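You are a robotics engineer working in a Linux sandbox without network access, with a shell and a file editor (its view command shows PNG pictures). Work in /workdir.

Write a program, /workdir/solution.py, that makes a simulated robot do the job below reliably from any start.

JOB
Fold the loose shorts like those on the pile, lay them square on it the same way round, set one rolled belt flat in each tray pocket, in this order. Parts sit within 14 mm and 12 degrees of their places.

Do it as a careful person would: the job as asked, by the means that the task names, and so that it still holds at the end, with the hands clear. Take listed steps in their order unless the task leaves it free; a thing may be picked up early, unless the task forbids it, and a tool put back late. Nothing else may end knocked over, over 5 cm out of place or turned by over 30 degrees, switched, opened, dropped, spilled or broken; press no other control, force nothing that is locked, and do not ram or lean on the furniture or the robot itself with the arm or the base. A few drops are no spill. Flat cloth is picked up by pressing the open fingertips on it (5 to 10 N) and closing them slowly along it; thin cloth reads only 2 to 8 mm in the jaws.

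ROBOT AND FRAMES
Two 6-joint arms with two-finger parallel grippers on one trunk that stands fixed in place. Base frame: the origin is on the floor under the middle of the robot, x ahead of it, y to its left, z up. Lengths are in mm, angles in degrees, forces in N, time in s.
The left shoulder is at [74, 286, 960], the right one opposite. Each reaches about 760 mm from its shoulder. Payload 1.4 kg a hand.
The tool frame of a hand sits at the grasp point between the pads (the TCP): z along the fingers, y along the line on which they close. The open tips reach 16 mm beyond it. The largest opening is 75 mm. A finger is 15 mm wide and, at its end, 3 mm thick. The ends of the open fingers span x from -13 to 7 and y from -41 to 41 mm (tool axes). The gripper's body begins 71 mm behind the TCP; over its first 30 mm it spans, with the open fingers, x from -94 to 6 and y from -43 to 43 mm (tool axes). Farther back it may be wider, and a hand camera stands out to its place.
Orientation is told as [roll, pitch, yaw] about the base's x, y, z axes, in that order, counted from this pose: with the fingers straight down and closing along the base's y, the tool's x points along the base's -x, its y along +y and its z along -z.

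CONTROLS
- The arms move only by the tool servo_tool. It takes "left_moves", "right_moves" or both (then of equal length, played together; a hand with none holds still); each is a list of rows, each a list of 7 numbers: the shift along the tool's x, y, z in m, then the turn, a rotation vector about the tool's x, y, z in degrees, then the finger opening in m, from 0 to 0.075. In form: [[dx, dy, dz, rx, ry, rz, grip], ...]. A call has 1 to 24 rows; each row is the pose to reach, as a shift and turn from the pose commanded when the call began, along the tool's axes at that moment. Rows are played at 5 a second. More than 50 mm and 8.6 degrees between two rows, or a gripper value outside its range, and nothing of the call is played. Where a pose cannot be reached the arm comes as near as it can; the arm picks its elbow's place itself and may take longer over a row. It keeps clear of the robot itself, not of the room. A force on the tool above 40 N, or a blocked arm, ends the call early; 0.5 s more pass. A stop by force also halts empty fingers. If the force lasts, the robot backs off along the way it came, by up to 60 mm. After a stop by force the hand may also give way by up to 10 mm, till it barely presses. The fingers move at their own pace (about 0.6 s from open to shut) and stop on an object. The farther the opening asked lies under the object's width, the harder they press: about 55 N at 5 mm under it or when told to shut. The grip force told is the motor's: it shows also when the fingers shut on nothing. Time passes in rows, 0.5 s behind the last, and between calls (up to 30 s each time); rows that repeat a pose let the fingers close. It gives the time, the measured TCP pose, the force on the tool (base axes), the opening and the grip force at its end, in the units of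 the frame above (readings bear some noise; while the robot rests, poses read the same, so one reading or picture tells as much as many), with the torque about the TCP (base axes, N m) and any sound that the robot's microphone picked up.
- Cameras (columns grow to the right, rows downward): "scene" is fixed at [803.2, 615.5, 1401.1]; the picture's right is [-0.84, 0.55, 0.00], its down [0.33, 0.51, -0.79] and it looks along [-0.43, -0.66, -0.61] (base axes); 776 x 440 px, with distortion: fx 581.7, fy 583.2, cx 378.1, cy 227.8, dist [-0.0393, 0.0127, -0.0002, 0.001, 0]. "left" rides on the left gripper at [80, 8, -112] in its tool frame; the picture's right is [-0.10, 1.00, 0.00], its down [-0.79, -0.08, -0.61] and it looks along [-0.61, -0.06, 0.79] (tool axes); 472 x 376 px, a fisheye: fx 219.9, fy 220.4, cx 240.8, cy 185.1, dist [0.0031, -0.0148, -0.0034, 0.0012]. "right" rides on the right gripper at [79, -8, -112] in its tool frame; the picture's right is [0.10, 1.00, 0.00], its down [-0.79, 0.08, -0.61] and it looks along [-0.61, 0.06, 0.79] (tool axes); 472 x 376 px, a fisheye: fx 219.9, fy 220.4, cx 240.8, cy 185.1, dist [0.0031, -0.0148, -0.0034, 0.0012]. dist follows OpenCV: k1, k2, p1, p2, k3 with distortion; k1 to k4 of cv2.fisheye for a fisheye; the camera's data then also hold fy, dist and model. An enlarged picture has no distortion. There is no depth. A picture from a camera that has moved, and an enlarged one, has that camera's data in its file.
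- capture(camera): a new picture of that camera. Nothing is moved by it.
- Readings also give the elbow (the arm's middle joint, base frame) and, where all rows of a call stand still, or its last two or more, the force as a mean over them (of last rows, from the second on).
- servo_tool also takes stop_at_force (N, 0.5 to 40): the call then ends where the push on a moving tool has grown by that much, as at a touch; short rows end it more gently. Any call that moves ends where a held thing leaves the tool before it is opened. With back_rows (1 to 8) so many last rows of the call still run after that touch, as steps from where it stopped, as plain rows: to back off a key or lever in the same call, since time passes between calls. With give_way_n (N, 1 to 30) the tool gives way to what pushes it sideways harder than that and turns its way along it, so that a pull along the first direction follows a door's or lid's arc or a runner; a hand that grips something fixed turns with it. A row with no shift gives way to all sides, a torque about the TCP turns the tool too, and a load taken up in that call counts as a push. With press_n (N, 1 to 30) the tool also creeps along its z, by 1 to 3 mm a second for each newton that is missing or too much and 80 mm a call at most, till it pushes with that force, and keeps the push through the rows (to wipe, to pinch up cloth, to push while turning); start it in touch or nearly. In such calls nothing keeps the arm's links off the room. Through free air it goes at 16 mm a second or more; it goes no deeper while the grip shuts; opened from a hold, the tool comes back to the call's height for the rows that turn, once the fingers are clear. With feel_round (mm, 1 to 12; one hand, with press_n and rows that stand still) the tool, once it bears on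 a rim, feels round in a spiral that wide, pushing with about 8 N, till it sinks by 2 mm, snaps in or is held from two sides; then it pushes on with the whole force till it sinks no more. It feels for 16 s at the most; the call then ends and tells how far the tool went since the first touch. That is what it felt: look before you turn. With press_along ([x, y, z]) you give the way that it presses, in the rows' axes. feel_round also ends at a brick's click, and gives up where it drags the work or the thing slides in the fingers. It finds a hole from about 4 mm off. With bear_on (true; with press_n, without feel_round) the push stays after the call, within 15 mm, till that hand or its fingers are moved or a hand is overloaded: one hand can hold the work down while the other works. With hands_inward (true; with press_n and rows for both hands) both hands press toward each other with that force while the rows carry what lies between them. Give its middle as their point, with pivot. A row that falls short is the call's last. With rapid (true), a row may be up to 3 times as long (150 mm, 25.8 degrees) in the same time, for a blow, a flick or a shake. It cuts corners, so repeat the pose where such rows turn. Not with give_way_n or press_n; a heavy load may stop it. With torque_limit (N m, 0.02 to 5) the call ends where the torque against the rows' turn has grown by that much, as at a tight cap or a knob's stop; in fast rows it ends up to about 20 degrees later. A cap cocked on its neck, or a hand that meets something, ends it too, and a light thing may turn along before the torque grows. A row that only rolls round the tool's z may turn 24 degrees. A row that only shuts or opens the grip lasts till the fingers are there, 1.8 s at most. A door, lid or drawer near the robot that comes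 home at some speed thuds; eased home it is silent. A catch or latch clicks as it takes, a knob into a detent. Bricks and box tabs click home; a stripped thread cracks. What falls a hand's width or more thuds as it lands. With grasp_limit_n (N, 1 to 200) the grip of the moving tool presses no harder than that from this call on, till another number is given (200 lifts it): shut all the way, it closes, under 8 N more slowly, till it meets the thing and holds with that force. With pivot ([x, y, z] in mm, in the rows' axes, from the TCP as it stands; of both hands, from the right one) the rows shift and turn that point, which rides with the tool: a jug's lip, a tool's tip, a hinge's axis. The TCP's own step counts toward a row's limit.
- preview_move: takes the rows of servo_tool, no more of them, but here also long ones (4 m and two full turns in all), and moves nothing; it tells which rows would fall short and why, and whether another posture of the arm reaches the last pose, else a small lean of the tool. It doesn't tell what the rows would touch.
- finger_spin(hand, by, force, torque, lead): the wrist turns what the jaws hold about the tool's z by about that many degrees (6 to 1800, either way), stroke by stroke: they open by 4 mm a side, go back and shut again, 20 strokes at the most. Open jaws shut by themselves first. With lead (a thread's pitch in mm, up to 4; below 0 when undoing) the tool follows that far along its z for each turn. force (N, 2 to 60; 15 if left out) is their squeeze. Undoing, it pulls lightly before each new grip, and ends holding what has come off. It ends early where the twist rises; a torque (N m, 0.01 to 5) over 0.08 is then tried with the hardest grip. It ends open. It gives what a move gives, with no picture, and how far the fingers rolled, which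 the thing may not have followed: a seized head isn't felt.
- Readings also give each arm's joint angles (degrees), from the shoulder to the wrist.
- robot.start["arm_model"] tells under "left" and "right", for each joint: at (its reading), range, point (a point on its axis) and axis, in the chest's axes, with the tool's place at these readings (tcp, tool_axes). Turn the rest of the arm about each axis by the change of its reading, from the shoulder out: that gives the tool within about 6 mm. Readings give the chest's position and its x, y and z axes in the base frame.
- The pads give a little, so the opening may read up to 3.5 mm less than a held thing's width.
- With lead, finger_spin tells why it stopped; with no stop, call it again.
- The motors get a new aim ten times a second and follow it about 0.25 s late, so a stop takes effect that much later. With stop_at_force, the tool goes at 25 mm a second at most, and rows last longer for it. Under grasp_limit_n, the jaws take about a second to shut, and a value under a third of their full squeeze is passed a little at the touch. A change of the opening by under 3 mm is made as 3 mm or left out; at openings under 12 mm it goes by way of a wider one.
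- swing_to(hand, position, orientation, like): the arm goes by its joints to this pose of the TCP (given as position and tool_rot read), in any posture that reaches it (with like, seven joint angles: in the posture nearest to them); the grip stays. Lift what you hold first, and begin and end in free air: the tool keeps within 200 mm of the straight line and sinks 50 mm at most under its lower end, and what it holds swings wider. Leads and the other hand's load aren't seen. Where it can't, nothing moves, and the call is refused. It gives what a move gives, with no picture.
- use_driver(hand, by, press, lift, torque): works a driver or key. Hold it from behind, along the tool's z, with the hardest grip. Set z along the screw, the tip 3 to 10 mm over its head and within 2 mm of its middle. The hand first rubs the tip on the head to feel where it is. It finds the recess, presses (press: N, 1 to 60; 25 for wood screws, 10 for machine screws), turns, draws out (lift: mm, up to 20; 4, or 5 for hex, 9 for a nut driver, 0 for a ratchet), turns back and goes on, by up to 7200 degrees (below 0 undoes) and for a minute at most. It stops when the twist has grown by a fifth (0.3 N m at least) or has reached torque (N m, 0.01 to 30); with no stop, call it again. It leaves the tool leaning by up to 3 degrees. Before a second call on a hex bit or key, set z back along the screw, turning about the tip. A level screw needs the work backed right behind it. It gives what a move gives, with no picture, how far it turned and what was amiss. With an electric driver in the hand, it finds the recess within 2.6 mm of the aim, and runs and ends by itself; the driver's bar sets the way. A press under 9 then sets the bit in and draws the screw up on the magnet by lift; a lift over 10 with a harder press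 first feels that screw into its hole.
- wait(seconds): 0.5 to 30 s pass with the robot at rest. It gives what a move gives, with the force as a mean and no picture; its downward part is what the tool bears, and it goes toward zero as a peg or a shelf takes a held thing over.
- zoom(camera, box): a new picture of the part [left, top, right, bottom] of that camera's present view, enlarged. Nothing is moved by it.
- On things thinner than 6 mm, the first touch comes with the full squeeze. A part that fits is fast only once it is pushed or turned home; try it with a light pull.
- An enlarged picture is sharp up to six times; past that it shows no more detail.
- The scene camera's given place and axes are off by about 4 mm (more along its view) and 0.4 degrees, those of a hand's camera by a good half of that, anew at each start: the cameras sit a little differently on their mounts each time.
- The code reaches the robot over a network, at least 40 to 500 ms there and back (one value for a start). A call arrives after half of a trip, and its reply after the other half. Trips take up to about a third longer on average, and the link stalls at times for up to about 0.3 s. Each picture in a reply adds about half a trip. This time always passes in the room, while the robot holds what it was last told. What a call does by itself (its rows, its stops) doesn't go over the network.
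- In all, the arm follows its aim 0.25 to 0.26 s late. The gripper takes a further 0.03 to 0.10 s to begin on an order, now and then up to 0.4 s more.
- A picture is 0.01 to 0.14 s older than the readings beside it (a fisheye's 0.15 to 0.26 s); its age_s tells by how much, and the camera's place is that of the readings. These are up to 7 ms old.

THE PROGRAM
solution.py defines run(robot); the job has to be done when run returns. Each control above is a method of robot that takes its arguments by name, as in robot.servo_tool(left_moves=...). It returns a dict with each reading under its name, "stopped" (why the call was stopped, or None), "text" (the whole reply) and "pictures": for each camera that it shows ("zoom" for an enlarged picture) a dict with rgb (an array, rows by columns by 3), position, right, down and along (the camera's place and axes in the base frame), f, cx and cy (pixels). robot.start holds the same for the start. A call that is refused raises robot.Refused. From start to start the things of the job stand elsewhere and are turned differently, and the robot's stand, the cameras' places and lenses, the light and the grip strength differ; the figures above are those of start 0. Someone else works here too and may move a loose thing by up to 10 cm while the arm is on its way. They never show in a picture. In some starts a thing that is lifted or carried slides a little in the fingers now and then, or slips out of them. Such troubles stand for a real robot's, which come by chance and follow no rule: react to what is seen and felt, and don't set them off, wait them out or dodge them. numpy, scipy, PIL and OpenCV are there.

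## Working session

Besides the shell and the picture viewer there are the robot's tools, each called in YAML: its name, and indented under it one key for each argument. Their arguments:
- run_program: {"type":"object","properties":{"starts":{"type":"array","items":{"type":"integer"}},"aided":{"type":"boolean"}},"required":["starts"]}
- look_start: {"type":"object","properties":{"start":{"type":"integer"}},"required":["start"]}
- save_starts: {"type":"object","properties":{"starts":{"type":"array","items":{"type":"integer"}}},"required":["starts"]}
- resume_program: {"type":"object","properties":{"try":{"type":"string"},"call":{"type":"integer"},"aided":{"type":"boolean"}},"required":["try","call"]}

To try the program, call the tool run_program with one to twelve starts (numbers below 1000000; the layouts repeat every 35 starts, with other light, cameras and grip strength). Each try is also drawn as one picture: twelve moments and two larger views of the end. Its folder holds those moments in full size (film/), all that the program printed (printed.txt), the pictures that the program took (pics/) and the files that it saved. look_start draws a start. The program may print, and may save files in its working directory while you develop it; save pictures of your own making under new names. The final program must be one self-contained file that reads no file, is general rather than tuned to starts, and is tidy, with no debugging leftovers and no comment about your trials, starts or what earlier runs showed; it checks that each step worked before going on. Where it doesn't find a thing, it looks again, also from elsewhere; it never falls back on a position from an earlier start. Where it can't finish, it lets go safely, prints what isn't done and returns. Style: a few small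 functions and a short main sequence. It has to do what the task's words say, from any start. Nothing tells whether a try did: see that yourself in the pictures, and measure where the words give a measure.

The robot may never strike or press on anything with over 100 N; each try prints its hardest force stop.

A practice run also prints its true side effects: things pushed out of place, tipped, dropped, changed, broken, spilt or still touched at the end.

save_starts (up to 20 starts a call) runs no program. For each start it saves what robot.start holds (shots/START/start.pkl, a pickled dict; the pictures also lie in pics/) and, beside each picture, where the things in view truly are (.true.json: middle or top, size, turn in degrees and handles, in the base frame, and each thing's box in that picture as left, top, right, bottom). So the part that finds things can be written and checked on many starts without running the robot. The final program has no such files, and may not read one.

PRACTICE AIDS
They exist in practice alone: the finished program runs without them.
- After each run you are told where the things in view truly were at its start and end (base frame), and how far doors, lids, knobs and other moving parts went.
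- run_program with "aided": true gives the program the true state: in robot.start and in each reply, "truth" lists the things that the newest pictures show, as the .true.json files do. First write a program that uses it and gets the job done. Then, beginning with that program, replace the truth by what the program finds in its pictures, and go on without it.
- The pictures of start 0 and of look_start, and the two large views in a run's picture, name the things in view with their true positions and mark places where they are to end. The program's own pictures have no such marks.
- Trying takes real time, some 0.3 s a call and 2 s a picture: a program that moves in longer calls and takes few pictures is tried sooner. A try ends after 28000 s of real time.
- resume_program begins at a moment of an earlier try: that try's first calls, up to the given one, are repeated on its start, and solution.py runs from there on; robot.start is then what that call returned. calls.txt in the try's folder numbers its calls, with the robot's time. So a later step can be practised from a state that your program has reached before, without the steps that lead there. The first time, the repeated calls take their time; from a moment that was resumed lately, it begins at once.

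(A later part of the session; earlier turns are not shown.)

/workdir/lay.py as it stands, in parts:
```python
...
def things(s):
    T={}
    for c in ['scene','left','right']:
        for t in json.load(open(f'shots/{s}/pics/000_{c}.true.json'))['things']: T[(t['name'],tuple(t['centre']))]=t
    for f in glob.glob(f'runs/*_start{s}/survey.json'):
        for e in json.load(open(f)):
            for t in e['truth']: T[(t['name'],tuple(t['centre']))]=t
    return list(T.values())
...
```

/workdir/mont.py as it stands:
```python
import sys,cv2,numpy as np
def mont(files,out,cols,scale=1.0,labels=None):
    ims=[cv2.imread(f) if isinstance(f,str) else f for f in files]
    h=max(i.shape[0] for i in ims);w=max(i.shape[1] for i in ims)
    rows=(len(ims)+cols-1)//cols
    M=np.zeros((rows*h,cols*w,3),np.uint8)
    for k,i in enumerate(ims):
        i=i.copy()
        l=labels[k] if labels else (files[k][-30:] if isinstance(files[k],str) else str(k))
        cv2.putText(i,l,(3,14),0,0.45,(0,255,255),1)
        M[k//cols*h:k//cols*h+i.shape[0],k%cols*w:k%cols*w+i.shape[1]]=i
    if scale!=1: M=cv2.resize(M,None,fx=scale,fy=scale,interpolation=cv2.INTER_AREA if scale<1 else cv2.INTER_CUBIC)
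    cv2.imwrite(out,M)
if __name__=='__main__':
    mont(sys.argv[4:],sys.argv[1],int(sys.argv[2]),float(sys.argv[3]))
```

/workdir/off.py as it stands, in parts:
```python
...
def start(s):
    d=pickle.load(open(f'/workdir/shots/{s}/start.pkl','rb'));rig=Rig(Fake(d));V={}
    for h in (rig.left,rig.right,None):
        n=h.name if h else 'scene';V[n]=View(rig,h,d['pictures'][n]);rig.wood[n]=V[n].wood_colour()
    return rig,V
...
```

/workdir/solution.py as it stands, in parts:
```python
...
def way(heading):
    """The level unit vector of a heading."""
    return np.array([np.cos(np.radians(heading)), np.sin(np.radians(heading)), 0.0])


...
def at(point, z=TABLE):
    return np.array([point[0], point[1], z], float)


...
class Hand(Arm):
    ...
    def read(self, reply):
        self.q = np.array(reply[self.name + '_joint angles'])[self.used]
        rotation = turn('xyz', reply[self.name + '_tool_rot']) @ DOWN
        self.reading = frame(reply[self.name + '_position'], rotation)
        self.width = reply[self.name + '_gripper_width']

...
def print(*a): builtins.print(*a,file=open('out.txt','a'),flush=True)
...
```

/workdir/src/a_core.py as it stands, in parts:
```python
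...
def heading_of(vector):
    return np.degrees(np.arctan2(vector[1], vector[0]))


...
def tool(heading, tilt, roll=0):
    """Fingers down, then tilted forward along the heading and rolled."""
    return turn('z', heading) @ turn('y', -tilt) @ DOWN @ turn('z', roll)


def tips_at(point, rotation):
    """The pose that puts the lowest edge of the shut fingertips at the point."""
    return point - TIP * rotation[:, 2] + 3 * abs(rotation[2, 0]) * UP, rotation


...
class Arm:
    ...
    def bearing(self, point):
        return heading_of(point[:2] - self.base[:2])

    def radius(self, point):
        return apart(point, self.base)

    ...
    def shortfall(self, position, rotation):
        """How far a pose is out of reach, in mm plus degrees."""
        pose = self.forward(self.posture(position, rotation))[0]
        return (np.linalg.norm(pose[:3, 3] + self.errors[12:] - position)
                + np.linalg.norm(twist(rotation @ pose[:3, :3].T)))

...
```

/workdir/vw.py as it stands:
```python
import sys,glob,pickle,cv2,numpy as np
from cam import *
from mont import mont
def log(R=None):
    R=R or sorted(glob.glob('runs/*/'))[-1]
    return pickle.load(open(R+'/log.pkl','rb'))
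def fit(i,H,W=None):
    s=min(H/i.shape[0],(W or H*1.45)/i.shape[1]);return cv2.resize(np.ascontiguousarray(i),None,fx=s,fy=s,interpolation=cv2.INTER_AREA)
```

```bash
cd /workdir; grep -l "470,60,1420" e*.py; for f in e19 e20 e21 e22 e23; do echo "#### $f"; cat $f.py; done
```

```text
e11.py
#### e19
def run(robot):
    b=Bot(robot)
    yc=60;X=600
    b.load['left']=1.8;b.load['right']=1.8
    def both(x,z,t): return ([x,yc+178,z],ori(-15,t)),([x,yc-178,z],ori(15,t,-75))
    P=[both(300,1260,75),both(200,1235,70),both(400,990,35),both(X-30,790,30),both(X,762,30)]
    b.go(left=[([420,130,1380],ori(-35,95)),P[0][0],P[1][0]],right=[([380,-90,1200],ori(30,70,-45)),P[0][1],P[1][1]],step=30,tag='S2')
    b.go(left=[p[0] for p in P[2:]],right=[p[1] for p in P[2:]],step=35,load=0,hold=1,tag='laid')
    b.go(right=(None,None,25),n=1,hold=1)
    b.go(right=[([X+15,yc-178,850],None),([380,-380,1000],ori(10,15,-30))],tag='away')
    b.look([450,yc,740],600)
    B=b.T[2];A=b.T[3];M=(A+B)/2
    path=[]
    for a in np.radians([30,60,90,120,150,180]):
        p=M+(A-M)*np.cos(a)+UP*(150*np.sin(a)+16);path.append((p,ori(-15-15*a/np.pi,30+22*a/np.pi)))
    b.go(left=path[:3],step=25,load=0.7,tag='half');b.look([450,yc,740],600)
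    b.go(left=path[3:],step=25,load=0,hold=1,tag='over');b.look([450,yc,740],600)
    b.go(left=(None,None,25),n=1,hold=1)
    b.go(left=[(path[-1][0]+UP*90,None),([450,150,1000],ori(-20,25))],tag='away')
    b.look([450,yc,740],600)
#### e20
def run(robot):
    b=Bot(robot)
    M=[577,40,743];A=[592,-118,743]
    RM=ori(-25,30);RA=ori(20,30)
    pinch2(b,dict(left=(M,RM,50),right=(A,RA,55)),watch=lambda:(b.look([585,-40,745],200),))
    yc=-20
    def both(x,z,t,w=85): return ([x,yc+w,z],ori(-30,t)),([x,yc-w,z],ori(30,t))
    P=[both(560,860,40),both(420,1100,55),both(330,1240,70)]
    b.go(left=[p[0] for p in P[:1]],right=[p[1] for p in P[:1]],step=30,load=1,tag='up');b.look([450,yc,800],500)
    b.go(left=[p[0] for p in P[1:]],right=[p[1] for p in P[1:]],step=35,load=1.8,hold=4,tag='hang');b.look([330,yc,1000],500)
    b.snap('left');b.snap('right')
    for x in (260,220):
      for az in (30,45,60):
        print(x,az,can(b,left=([x,yc+85,1235],ori(-az,70)),right=([x,yc-85,1235],ori(az,70)))[:200])
#### e21
def run(robot):
    b=Bot(robot)
    yc=30;X=660
    b.load['left']=1.8;b.load['right']=1.8
    def both(x,z,t): return ([x,yc+180,z],ori(-15,t)),([x,yc-180,z],ori(15,t,-75))
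    P=[both(300,1260,75),both(200,1235,70),both(420,990,35),both(X-30,790,35),both(X,762,35)]
    b.go(left=[([420,130,1380],ori(-35,95)),P[0][0],P[1][0]],right=[([380,-90,1200],ori(30,70,-45)),P[0][1],P[1][1]],step=30)
    b.go(left=[p[0] for p in P[2:]],right=[p[1] for p in P[2:]],step=35,load=0,hold=1,tag='laid')
    b.go(right=(None,None,25),n=1,hold=1)
    b.go(right=[([X+15,yc-178,850],None),([380,-380,1000],ori(10,15,-30))])
    b.look([450,yc,740],600)
    B=b.T[2];A=b.T[3];M=(A+B)/2
    H=np.array([275,yc+275,742.])
    for az,t in ((70,40),(60,40),(50,45)):
        print(az,can(b,right=[([330,50,850],ori(50,25)),(H+UP*60,ori(az,t)),(H+UP*12,ori(az,t))])[:300])
#### e22
def arc(P,Q,H,R0,R1,n=6):
    w=Rot.from_matrix(R0.T@R1).as_rotvec();out=[]
    for u in np.arange(1,n+1)/n:
        k=(1-np.cos(u*np.pi))/2;R=R0@Rot.from_rotvec(w*k).as_matrix()
        out.append((tcp_for(P+(Q-P)*k+UP*H*np.sin(u*np.pi),R),R))
    return out
def run(robot):
    b=Bot(robot);b.look([450,30,740],600)
    B=b.T[2].copy();A=b.T[3].copy();B[:2]+=[-12,8];B[2]=765
    path=arc(A,B,140,ori(-15,35),ori(-37,66))
    b.go(left=path,step=25,hold=1,tag='over')
    b.go(left=(None,None,25),n=1,hold=1)
    b.go(left=[(path[-1][0]+[-20,15,80],None),([450,330,1000],ori(0,25))])
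    b.look([450,30,740],600)
    H=b.T[0].copy();H[2]=742;R=ori(55,50)
    H[:2]+=[2,-22]
    pinch2(b,dict(right=(H,R,45)));b.look(H,200)
    Q=b.T[1].copy();Q[:2]=[225,-250];Q[2]=765
    path=arc(H,Q,230,R,ori(55,0),8)
    b.go(right=path[:4],step=30,load=1,tag='half');b.look([450,30,740],600)
    b.go(right=path[4:],step=30,load=0,hold=1,tag='over')
    b.go(right=(None,None,25),n=1,hold=1)
    b.go(right=[(path[-1][0]+[30,0,80],None),([300,-450,1000],ori(0,15))])
    b.look([450,0,740],600)
#### e23
def run(robot):
    b=Bot(robot)
    yc=20;X=590
    b.load['left']=1.8;b.load['right']=1.8
    def both(x,z,t,w,a=30): return ([x,yc+w,z],ori(-a,t)),([x,yc-w,z],ori(a,t,-60))
    P=[both(330,1260,75,150),both(290,1235,70,80,40),both(420,990,40,75,35),both(X-30,800,35,75)]
    b.go(left=[([420,130,1380],ori(-35,95)),P[0][0],P[1][0]],right=[([380,-90,1200],ori(30,70,-45)),P[0][1],P[1][1]],step=30,hold=3);b.look([300,yc,1000],500)
    b.go(left=[p[0] for p in P[2:]]+[([X-20,yc+140,800],None)],right=[p[1] for p in P[2:]]+[([X,yc-15,760],None)],step=35,load=0,hold=1,tag='laid')
    b.go(right=(None,None,25),n=1,hold=1)
    b.go(right=[([X+15,yc-30,850],None),([380,-380,1000],ori(10,15,-30))])
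    b.look([470,yc,740],400)
    B=b.T[2]
    b.go(left=[([B[0]-10,B[1]+25,790],ori(-20,30)),([B[0]-8,B[1]+22,762],None)],step=25,hold=1,tag='A')
    b.go(left=(None,None,25),n=1,hold=1)
    b.go(left=[([B[0]-15,B[1]+15,830],None,75)],hold=1)
    b.look([B[0],B[1],740],200);b.snap('left')
```

```bash
cd /workdir; for f in e11 e12 e13 e14 e15 e16 e17 e18; do echo "#### $f"; cat $f.py; done; ls runs/059_start5 runs/059_start5/film; cat runs/059_start5/printed.txt | tail
```

```text
#### e11
def run(robot):
    b=Bot(robot)
    carry(b,'right',(530,-169),(520,-450));carry(b,'right',(359,-256),(430,-450))
    A=np.array([588,50,741.]);R=ori(-15,32,0)
    b.go(left=[([480,100,960],ori(-25,25,0),40),(A+[-20,5,130],R)],right=[([300,-330,1000],ori(30,25),75),([260,-300,1150],ori(40,70))],hold=1)
    pinch(b,'left',A,R,36)
    b.go(left=(A+[0,0,110],ori(-15,40)),step=25,load=1)
    b.go(left=[([520,90,1100],ori(-35,70)),([470,60,1420],ori(-62,105))],load=3.5,hold=12,tag='hang')
    b.look([470,30,1150],450)
    M=b.N;B=b.T[2];A=b.T[3];d=A-B;az=np.degrees(np.arctan2(d[1],d[0]));print('az',az)
    R=ori(az,85)
    b.go(right=(M-R[:,2]*150,R),hold=2,tag='pre');b.snap('right');b.snap('right',[140,0,340,260])
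#### e12
def run(robot):
    b=Bot(robot)
    R=ori(45,68);M=np.array([443,-16,1246.])-R[:,1]*-8
    b.go(right=[(M-R[:,2]*60,R),(M+R[:,2]*6,R)],step=25,hold=1,tag='in');b.snap('right');b.look(M,150)
    b.go(right=(None,None,0),n=4,hold=2,tag='shut');b.look(M,150)
    b.go(left=([450,90,1330],ori(-62,95)),right=([430,-20,1280],ori(55,75,45)),load=1.8,step=25)
    b.go(left=(None,None,40),n=1,hold=1)
    b.load['left']=0;b.load['right']=3.5
    b.go(left=[([400,200,1330],None),([330,230,1050],ori(-100,85),75)],right=[([420,-40,1280],ori(65,80,90)),([380,-40,1280],ori(75,80,90))],hold=10,tag='M')
    b.look([380,0,1080],400);b.snap('left');b.snap('right')
#### e13
def run(robot):
    b=Bot(robot)
    B=np.array([390,-13,1093.]);R=ori(36,65);up=-R[:,0];B=B-R[:,1]*10
    b.go(right=[(B-R[:,2]*70+up*17,R)],step=30,hold=1);b.snap('right')
    b.go(right=[(B+R[:,2]*4+up*17,R)],step=20,hold=1,tag='in')
    b.snap('right');b.look(B,150)
    b.go(right=(None,None,0),n=4,hold=2,tag='shut')
    yc=20
    b.load['left']=1.8;b.load['right']=1.8
    def both(x,z,t): return ([x,yc+178,z],ori(-15,t)),([x,yc-178,z],ori(15,t,-75))
    P=[both(300,1260,75),both(200,1235,70),both(440,990,35),both(650,790,30),both(680,762,30)]
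    b.go(left=[([420,130,1380],ori(-35,95)),P[0][0],P[1][0]],right=[([380,-90,1200],ori(30,70,-45)),P[0][1],P[1][1]],step=30,tag='S2')
    b.go(left=[p[0] for p in P[2:]],right=[p[1] for p in P[2:]],step=35,load=0,hold=1,tag='laid')
    b.go(left=(None,None,25),right=(None,None,25),n=1,hold=1)
    b.go(left=[([690,yc+178,850],None),([450,330,1000],ori(-20,25))],right=[([690,yc-178,850],None),([420,-330,1000],ori(30,15,-30))],tag='away')
    b.look([450,yc,740],600);b.snap('left');b.snap('right')
#### e14
def run(robot):
    b=Bot(robot)
    M=[664,20,741];C=[408,15,741]
    RM=ori(-12,43);RC=ori(28,40)
    pinch2(b,dict(left=(M,RM,50),right=(C,RC,50)),watch=lambda:(b.look(M,120),b.look(C,120)))
    b.go(left=([650,20,900],ori(-20,55)),right=([395,15,900],ori(40,55)),load=1,step=25,tag='up');b.look([500,20,800],450)
    b.go(left=([600,90,1090],ori(-25,70)),right=([385,-40,1090],ori(40,65)),load=1.8,step=30,hold=4,tag='up');b.look([450,20,950],450)
    b.go(left=([400,200,1090],ori(-30,55,45)),right=([400,-52,1090],ori(40,55,0)),step=25,hold=4,tag='turn');b.look([400,20,950],450)
    b.snap('left');b.snap('right')
#### e15
def run(robot):
    b=Bot(robot)
    M=np.array([655,20,755]);C=np.array([398,15,755]);first=1
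    for al,tl in ((0,42),(-15,42),(-30,42)):
        o=[]
        for ar,tr,rr in ((0,0,0),(0,20,0),(20,20,0),(20,40,0),(40,20,0),(40,40,0),(60,20,0),(60,40,0),(90,25,0),(50,25,50)):
            t=can(b,left=[(M+UP*100,ori(al,tl)),(M,ori(al,tl))],right=[(C+UP*100,ori(ar,tr,rr)),(C,ori(ar,tr,rr))])
            if first: print(t[:400]);first=0
            o.append(f"{(ar,tr,rr)}:{'X' if 'meet' in t else 'r' if 'short' in t else 'ok'}")
        print(al,' '.join(o))
    print(t[:400])
#### e16
def run(robot):
    b=Bot(robot)
    def both(x,y,z,t): return ([x,y,z],ori(-20,t,-95)),([x,y-255,z],ori(35,t,-75))
    P=[both(400,130,1100,50),both(290,60,1080,45),both(440,140,900,30),both(560,205,775,25),both(585,215,760,25)]
    b.go(left=[p[0] for p in P[:2]],right=[p[1] for p in P[:2]],step=30,tag='turn');b.look([330,0,900],450)
    b.go(left=[p[0] for p in P[2:]],right=[p[1] for p in P[2:]],step=30,load=0,hold=1,tag='laid');b.look([430,0,740],500)
    b.go(left=(None,None,25),right=(None,None,25),n=1,hold=1)
    b.go(left=[([600,215,830],None),([450,330,1000],ori(-20,25))],right=[([600,-40,830],None),([300,-400,1000],ori(0,15,0))],hold=1,tag='away')
    b.look([430,0,740],500)
#### e17
def run(robot):
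    b=Bot(robot)
    b.go(right=(None,None,40),n=1,hold=1)
    b.go(right=[([380,0,860],None),([330,-330,1080],ori(40,70),75)])
    b.go(left=[([630,20,900],ori(-20,55))],load=1.5,step=30)
    b.go(left=[([520,20,1150],ori(-45,70)),([420,40,1320],ori(-95,85))],load=3.5,step=30,hold=12,tag='hang')
    b.look([420,0,1100],400)
    A=(b.T[2]+b.T[3])/2;d=b.N-A;az=np.degrees(np.arctan2(d[1],d[0]));print('az',az)
    R=ori(az,80)
    b.go(right=(A+UP*30-R[:,2]*140,R),hold=2,tag='pre');b.snap('right');b.look(A,200)
#### e18
def run(robot):
    b=Bot(robot)
    yc=40
    b.load['left']=1.8;b.load['right']=1.8
    def both(x,z,t): return ([x,yc+178,z],ori(-15,t)),([x,yc-178,z],ori(15,t,-75))
    P=[both(520,1260,80),both(660,1215,85),both(480,980,50),both(350,790,25),both(320,760,25)]
    b.go(left=[([480,130,1380],ori(-35,95)),P[0][0],P[1][0]],right=[([440,-90,1200],ori(30,70,-45)),P[0][1],P[1][1]],step=35,tag='S2')
    b.go(left=[p[0] for p in P[2:]],right=[p[1] for p in P[2:]],step=35,load=0,hold=1,tag='laid')
    b.go(right=(None,None,20),n=1,hold=1)
    b.go(right=[([285,yc-178,765],None),([270,yc-178,850],None),([280,-330,1000],ori(20,15,-30))],step=30,tag='away')
    b.look([450,yc,740],550)
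    A=b.goal['left'][0];E=b.T[2]*[1,1,0]+[-5,10,772]
    path=[]
    for u in np.linspace(0,1,9)[1:]:
        a=u*np.pi;path.append(((A+E)/2+(A-E)/2*np.cos(a)+[-25*np.sin(a),0,130*np.sin(a)],ori(-15-30*u,25,0)))
    b.go(left=path,step=30,hold=1,tag='arc');b.look([400,yc-50,740],450)
    b.go(left=(None,None,20),n=1,hold=1)
    b.go(left=[(E+[-20,0,70],None),([330,200,1020],ori(-10,16,0))],hold=1,tag='away')
    b.look([400,yc-50,740],450)
runs/059_start5:
calls.txt
film
film.png
log.pkl
out.txt
pics
printed.txt
solution.py
states.pkl

runs/059_start5/film:
00_0s.png
01_19s.png
02_39s.png
03_56s.png
04_77s.png
05_116s.png
06_145s.png
07_184s.png
08_233s.png
09_260s.png
10_322s.png
11_377s.png
```

```bash
cd /workdir; ls -lt *.py | head -12; for f in $(ls -t *.py | grep -v -e solution -e dev -e x2| head -4); do echo "#### $f"; cat $f; done
```

```text
-rw-r--r-- 1 agent agent   915 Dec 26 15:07 t13.py
-rw-r--r-- 1 agent agent   533 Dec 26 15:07 t12.py
-rw-r--r-- 1 agent agent 45916 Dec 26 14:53 solution.py
-rw-r--r-- 1 agent agent  1030 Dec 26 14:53 x2.py
-rw-r--r-- 1 agent agent  3166 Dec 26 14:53 dev.py
-rw-r--r-- 1 agent agent  1161 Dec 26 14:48 t11.py
-rw-r--r-- 1 agent agent   869 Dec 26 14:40 t8.py
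-rw-r--r-- 1 agent agent   724 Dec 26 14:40 t10.py
-rw-r--r-- 1 agent agent   499 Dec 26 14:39 t9.py
-rw-r--r-- 1 agent agent   566 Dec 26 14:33 t5.py
-rw-r--r-- 1 agent agent  2504 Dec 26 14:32 t7.py
-rw-r--r-- 1 agent agent   526 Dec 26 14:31 t6.py
#### t13.py
from off import *
import lay
ims=[]
for s in (5,12,14,30,26,2):
    rig,V=replay('059',s);set_errors(rig,pickle.loads(pickle.load(open(f'runs/059_start{s}/states.pkl','rb'))[1][2])['scores'])
    T=[t for t in lay.things(s) if 'own_corners' in t][0];c=T['centre'];A=np.array(T['own_corners'][3])
    G=Grid((c[0]-160,c[0]+160),(c[1]-160,c[1]+160),1.)
    for v in V[:25]: v.correct()
    near=sorted([v for v in V[1:25] if v.clear(v.pixels(A))],key=lambda v:apart(v.eye,A+[60,0,0])/(v.eye[2]-740))[:2]
    for v in [V[0]]+near:
        px=v.pixels(np.dstack([G.x,G.y,0*G.x+TABLE+2])).astype(np.float32)
        im=cv2.remap(v.rgb[...,::-1].copy(),px,None,cv2.INTER_CUBIC);im=(255*(im/255.)**.7).astype(np.uint8)
        for k,q in enumerate(T['own_corners']): cv2.circle(im,tuple(map(int,G.cells(np.array(q)))),2,(0,0,255) if k==3 else (0,255,0),-1)
        ims.append(im[::-1,::-1].copy())
mont(ims,'v/a.png',6,1)
#### t12.py
from off import *
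for s in (5,12,14,30,26):
    rig,V=replay('059',s);out=[]
    for v in V[25:]:
        T=[t for t in v.truth if t['name']=='orange tray'];f=find_trays(v)
        if 'check_tray' in v.e['tag']: out.append([(*(m[:2]-T[0]['centre'][:2]).round().astype(int).tolist(),int(round(wrap(h-T[0]['yaw'],90)))) for m,h in f])
    print(s,out)
    n=b=0
    for v in V[:25]:
        T=[t for t in v.truth if t['name']=='orange tray']
        for m,h in find_trays(v): n+=1;b+=not T or apart(m,T[0]['centre'])>14
    print(n,b)
#### t11.py
from off import *
import time,os
ims=[]
for s in (5,2,14,30,26,18,12,20,0,25,31,6):
    rig,V=replay('058',s,raw=True);V=V[:25];w=World()
    set_errors(rig,pickle.load(open(f'v/sc{s}.pkl','rb')));[v.correct() for v in V];w.belts=gather(sum([find_belts(v) for v in V],[]),8)[:4]
    w.tray=w.home=sight_tray(V,0);t=time.time();map_table(w,V);t1=time.time()
    im=np.dstack([w.free*200]*3).astype(np.uint8);im[vote(V,TABLE+8,is_wood)<.6]+=50
    try:
        spot,spots=plan_table(rig.right,w);fp=filling_place(rig.right,w)
        print(s,w.edge,w.waist,spot,[int(rig.right.radius(b)) for b in spots.values()],int(apart(fp[0],w.home[0])),round(t1-t,1),round(time.time()-t1,1))
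        for P,c in ((LAY_AREA+w.waist[:2],(255,0,0)),(square(*spot,75),(0,0,255)),(square(*w.home,75),(0,128,255)),(square(fp[0],w.home[1],75),(0,255,255))): cv2.polylines(im,[BENCH.cells(P)],1,c)
        for b in spots.values(): cv2.circle(im,tuple(map(int,BENCH.cells(b))),13,(0,0,255),2)
    except Trouble as e: print(s,e)
    for b in w.belts: cv2.circle(im,tuple(map(int,BENCH.cells(b))),13,(0,128,0),1)
    ims.append(im[::-1,::-1][40:,150:].copy())
mont(ims,'v/a.png',3,.72)
#### t8.py
from off import *
def mosaic(views,z):
    sums=np.zeros((5,*BENCH.x.shape))
    for view in views:
        light,red,yellow,seen=BENCH.sample(view,z)
        weight=seen/np.hypot(np.hypot(BENCH.x-view.eye[0],BENCH.y-view.eye[1]),view.eye[2]-TABLE)**4*(1 if view.hand else 16)
        rough=cv2.GaussianBlur(light,(0,0),.8)-cv2.GaussianBlur(light,(0,0),3)
        wood=(red+yellow>-0.13)&(red<0.09)&(abs(yellow)<0.13)&(light>-0.6)
        sums+=weight*np.array([wood,rough*wood,red+yellow,light,seen])
    return sums[:4]/np.maximum(sums[4],1e-30)
ims=[]
for s in (5,2,14,30,26,18,12,20):
    rig,V=replay('058',s,raw=True);set_errors(rig,pickle.load(open(f'v/sc{s}.pkl','rb')))
    for v in V: v.correct()
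    m,r,c,l=mosaic(V[:25],TABLE+8);im=np.dstack([m*255,(m>.6)*255,(m>.6)*(abs(r)<0.014)*255]).astype(np.uint8)[::-1,::-1];ims.append(im)
mont(ims,'v/a.png',2,.9)
```

```bash
cd /workdir; python3 t13.py; cat or2.py | head -40
```

```text
import sys
from vw import *
# or2.py run:idx ... box
items=[a for a in sys.argv[1:] if ':' in a];rest=[a for a in sys.argv[1:] if ':' not in a]
box=eval(rest[0]) if rest else (180,760,-380,340);z=float(rest[1]) if len(rest)>1 else 748;s=float(rest[2]) if len(rest)>2 else 1.0
ims=[]
for it in items:
    r,i=it.split(':');L=log(sorted(glob.glob('runs/*/'))[-1] if r=='' else glob.glob(f'runs/{r}*')[0]);i=int(i)
    p=dict(L[i]['pic'])
    for k in ('position','right','down','along'): p[k]=np.array(p[k],float)
    im=ortho(p,*box,z=z,s=s,grid=100);im=np.clip(im*1.3,0,255).astype(np.uint8)
    for t in L[i]['truth'] or []:
        for c in t.get('own_corners',[])+([t['neck']] if 'neck' in t else []): cv2.circle(im,(int((box[3]-c[1])/s),int((box[1]-c[0])/s)),3,(0,0,255),-1)
    ims.append(im)
mont(ims,'v/a.png',min(3,len(ims)),1,items)
```

View /workdir/v/a.png

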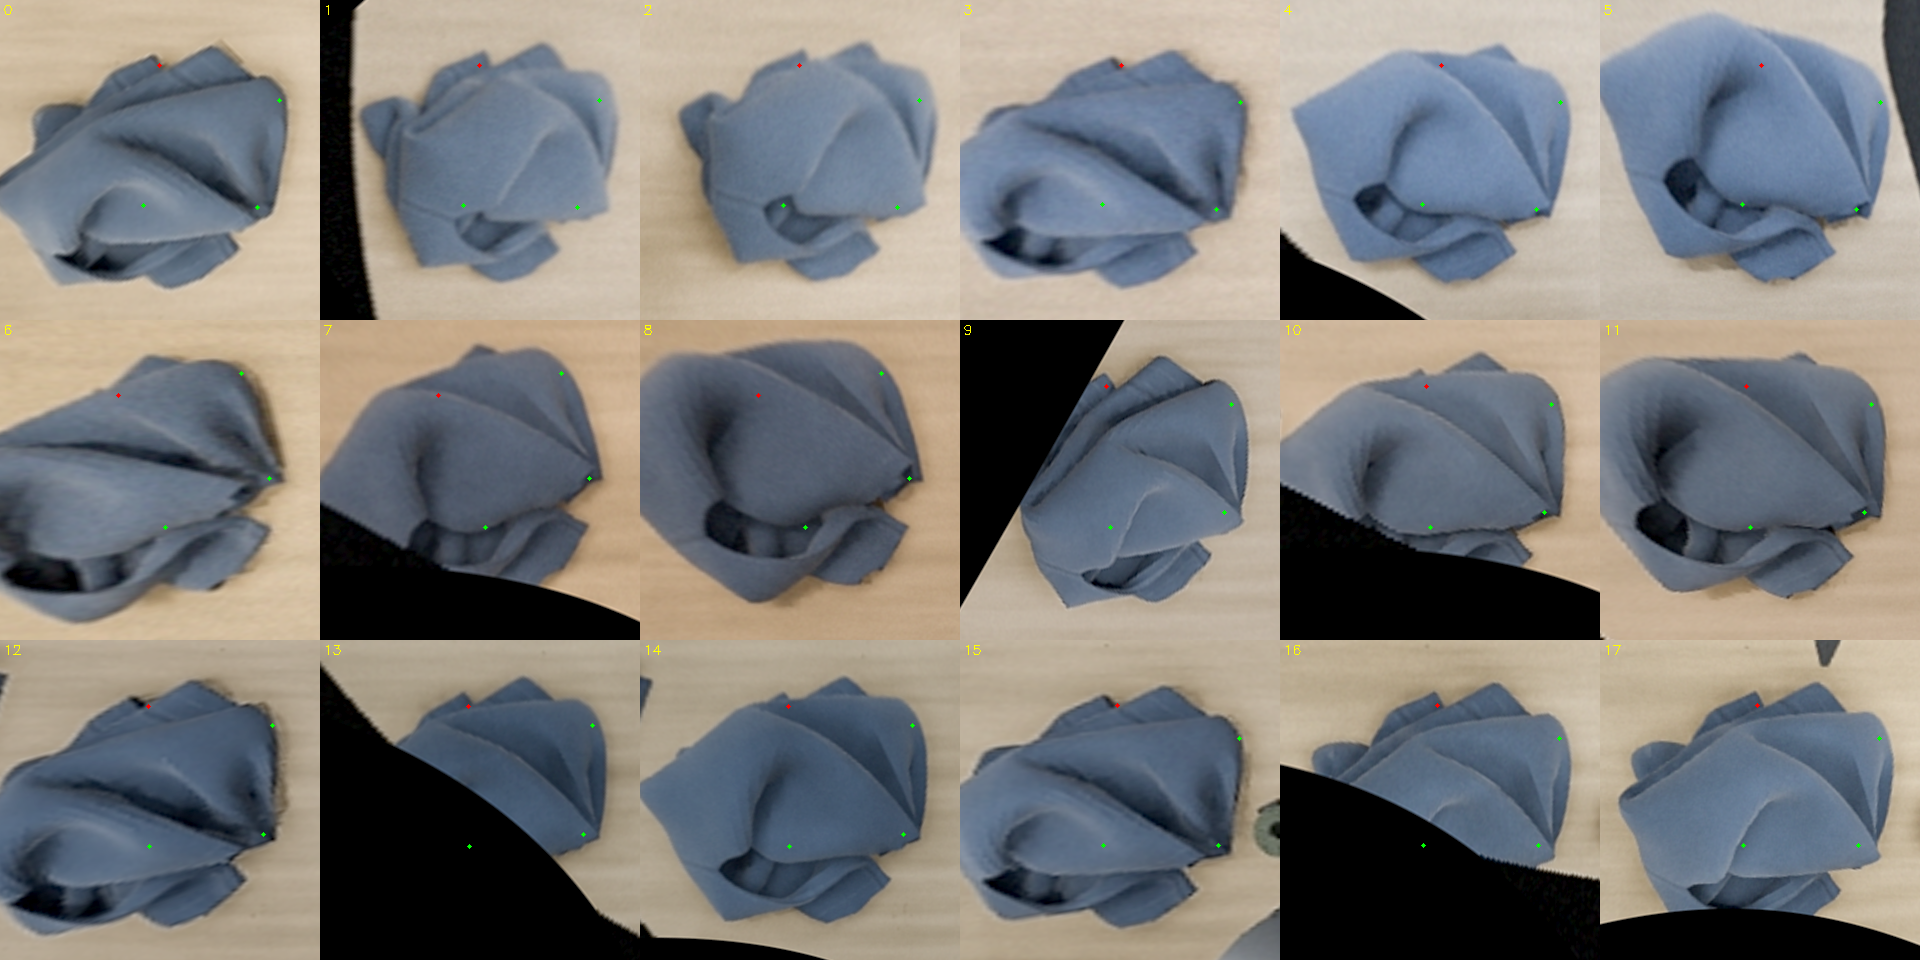

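```bash
cd /workdir; for r in 046 047 048 049 050 051 052 053 054 055 056 057; do echo $r $(ls runs/${r}_start5/pics | wc -l) $(tail -n 12 runs/${r}_start5/solution.py | md5sum | cut -c1-6) $(grep -c . runs/${r}_start5/calls.txt); for e in e2[89] e3* e40; do :; done; python3 - <<E
import glob
s=open('runs/${r}_start5/solution.py').read()
print('   ',[f for f in glob.glob('e*.py') if open(f).read() in s])
E
done
```

```text
046 10 71e9cf 49
    ['e30.py']
047 10 efec1a 50
    ['e31.py']
048 10 911d8f 65
    ['e32.py']
049 10 cdff41 79
    ['e33.py']
050 10 d09da2 81
    ['e34.py']
051 20 ae9da7 81
    ['e35.py']
052 20 b525e3 85
    ['e36.py']
053 8 a64245 89
    ['e37.py']
054 8 e4bc5e 104
    ['e38.py']
055 6 c42805 103
    []
056 4 9bcf5d 102
    ['e39.py']
057 16 590839 125
    ['e40.py']
```

```bash
cd /workdir; python3 or2.py 045:-1 047:-1 048:-1 053:-1 056:-1 057:-1 "(160,760,-380,660)" 748 1.7 2>&1 | tail -3
```

```text
(no output)
```

View /workdir/v/a.png

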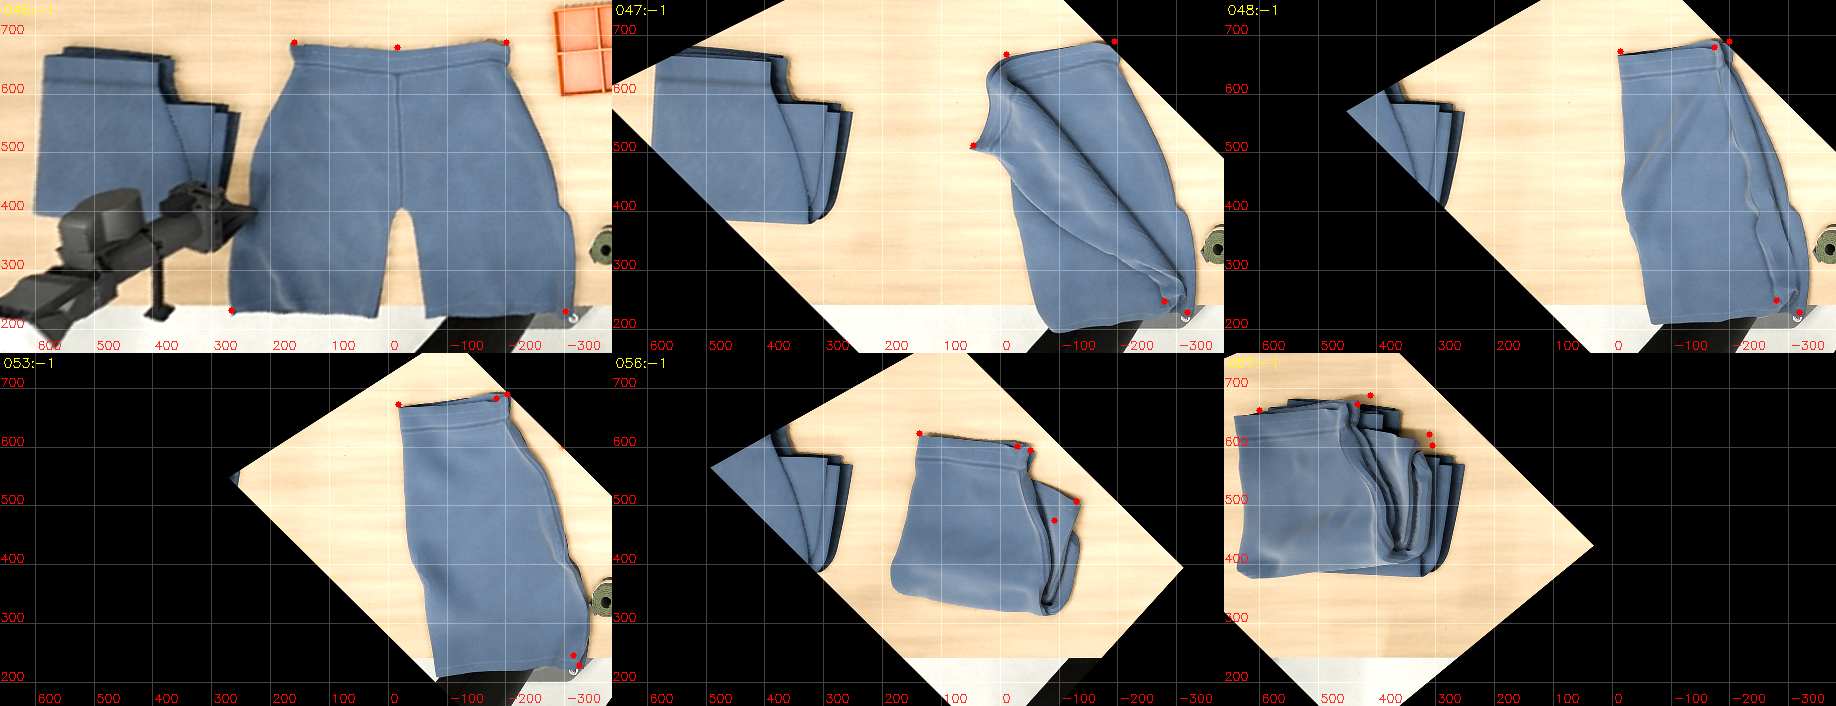

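```bash
cd /workdir; cat > t14.py <<'E'
from off import *
import lay
rig,V=start(0);L,R=rig.hands
for s in range(35):
    TT=lay.things(s);T=[t for t in TT if 'own_corners' in t][0];c=np.array(T['own_corners']);A=c[3]
    rot=heading_of(c[3]-c[1])-heading_of(np.array([583-441,44+54]))
    P=[t for t in TT if 'folded' in t['name']];P=max(P,key=lambda t:t['centre'][2]) if P else None
    if P: u=P['yaw']+90;K=np.array(P['centre'])-139*way(u)+158*way(u+90)
    print(s,A.astype(int),'rot',int(rot),'rL',int(L.radius(A)),'bear',int(L.bearing(A)),'d',np.linalg.norm(c-A,axis=1).astype(int),*(('pile',P['centre'],int(u),K.astype(int),int(L.radius(K))) if P else ()))
for G in ((278,368),(305,458),(278,340)):
  for hd in (-72,-60,-50):
    print(G,hd,[int(L.shortfall(*tips_at(at(G),tool(hd,t)))) for t in (0,15,30)])
E
python3 t14.py
```

```text
0 [585 304 742] rot 28 rL 525 bear 0 d [140 172 124   0] pile [502.0, 572.0, 764.0] -5 [377 741 764] 543
1 [533 178 742] rot 19 rL 488 bear -14 d [141 172 125   0]
2 [425 278 742] rot 1 rL 365 bear -3 d [140 172 126   0] pile [391.0, 665.0, 764.0] 5 [238 810 764] 540
3 [587 319 742] rot 22 rL 527 bear 2 d [140 173 125   0]
4 [570 494 742] rot 20 rL 545 bear 20 d [140 173 126   0] pile [494.0, 837.0, 764.0] 6 [339 979 764] 734
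5 [583  44 742] rot 0 rL 582 bear -26 d [140 172 125   0]
6 [498 465 742] rot 1 rL 468 bear 20 d [140 172 125   0] pile [487.0, 877.0, 764.0] 1 [ 345 1032  764] 786
7 [581 168 742] rot 6 rL 537 bear -14 d [140 172 125   0]
8 [611 263 742] rot 2 rL 552 bear -3 d [140 172 125   0]
9 [477 360 742] rot 5 rL 421 bear 8 d [141 173 125   0] pile [446.0, 727.0, 764.0] -23 [379 926 764] 703
10 [523 205 742] rot 23 rL 472 bear -11 d [140 172 126   0]
11 [572 325 742] rot 7 rL 512 bear 2 d [140 172 125   0]
12 [629 282 742] rot -1 rL 569 bear -1 d [140 172 124   0]
13 [542 228 742] rot -11 rL 487 bear -8 d [140 173 126   0] pile [626.0, 642.0, 764.0] -1 [489 802 764] 661
14 [576 529 742] rot 26 rL 564 bear 23 d [140 172 125   0] pile [414.0, 927.0, 764.0] 8 [ 254 1064  764] 788
15 [528 400 742] rot 23 rL 478 bear 12 d [140 172 126   0]
16 [433 378 742] rot 28 rL 381 bear 11 d [140 172 125   0]
17 [510 252 742] rot -3 rL 452 bear -6 d [141 172 125   0]
18 [458 445 742] rot 10 rL 423 bear 20 d [141 173 125   0] pile [412.0, 791.0, 764.0] 23 [222 882 764] 604
19 [503 301 742] rot 15 rL 443 bear 0 d [140 172 125   0]
20 [489 294 742] rot -5 rL 429 bear 0 d [141 172 125   0]
21 [676 270 742] rot 14 rL 616 bear -2 d [140 172 125   0]
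22 [576 320 742] rot 0 rL 516 bear 2 d [140 172 125   0]
23 [555 233 742] rot 2 rL 499 bear -7 d [140 172 125   0]
24 [493 270 742] rot 0 rL 434 bear -3 d [140 172 125   0]
25 [622 359 742] rot 22 rL 565 bear 5 d [140 172 125   0]
26 [479 312 742] rot 7 rL 419 bear 1 d [140 172 125   0]
27 [532 458 742] rot 8 rL 497 bear 18 d [141 172 125   0] pile [488.0, 839.0, 764.0] -2 [ 354 1001  764] 760
28 [456 361 742] rot 19 rL 400 bear 8 d [140 172 126   0]
29 [485 340 742] rot 23 rL 426 bear 5 d [140 172 125   0]
30 [570 541 742] rot 8 rL 564 bear 25 d [141 172 126   0] pile [507.0, 856.0, 764.0] -2 [ 373 1018  764] 784
31 [608 427 742] rot -13 rL 562 bear 13 d [140 173 125   0] pile [490.0, 774.0, 764.0] -10 [380 953 764] 728
32 [635 304 742] rot -4 rL 575 bear 0 d [140 172 125   0]
33 [534 358 742] rot 29 rL 477 bear 6 d [140 173 126   0]
34 [435 453 742] rot 22 rL 404 bear 22 d [140 172 124   0] pile [449.0, 880.0, 764.0] 1 [ 307 1035  764] 775
(278, 368) -72 [0, 0, 0]
(278, 368) -60 [0, 0, 0]
(278, 368) -50 [0, 0, 0]
(305, 458) -72 [0, 0, 2]
(305, 458) -60 [0, 0, 0]
(305, 458) -50 [0, 0, 0]
(278, 340) -72 [0, 0, 0]
(278, 340) -60 [0, 0, 0]
(278, 340) -50 [0, 0, 0]
```

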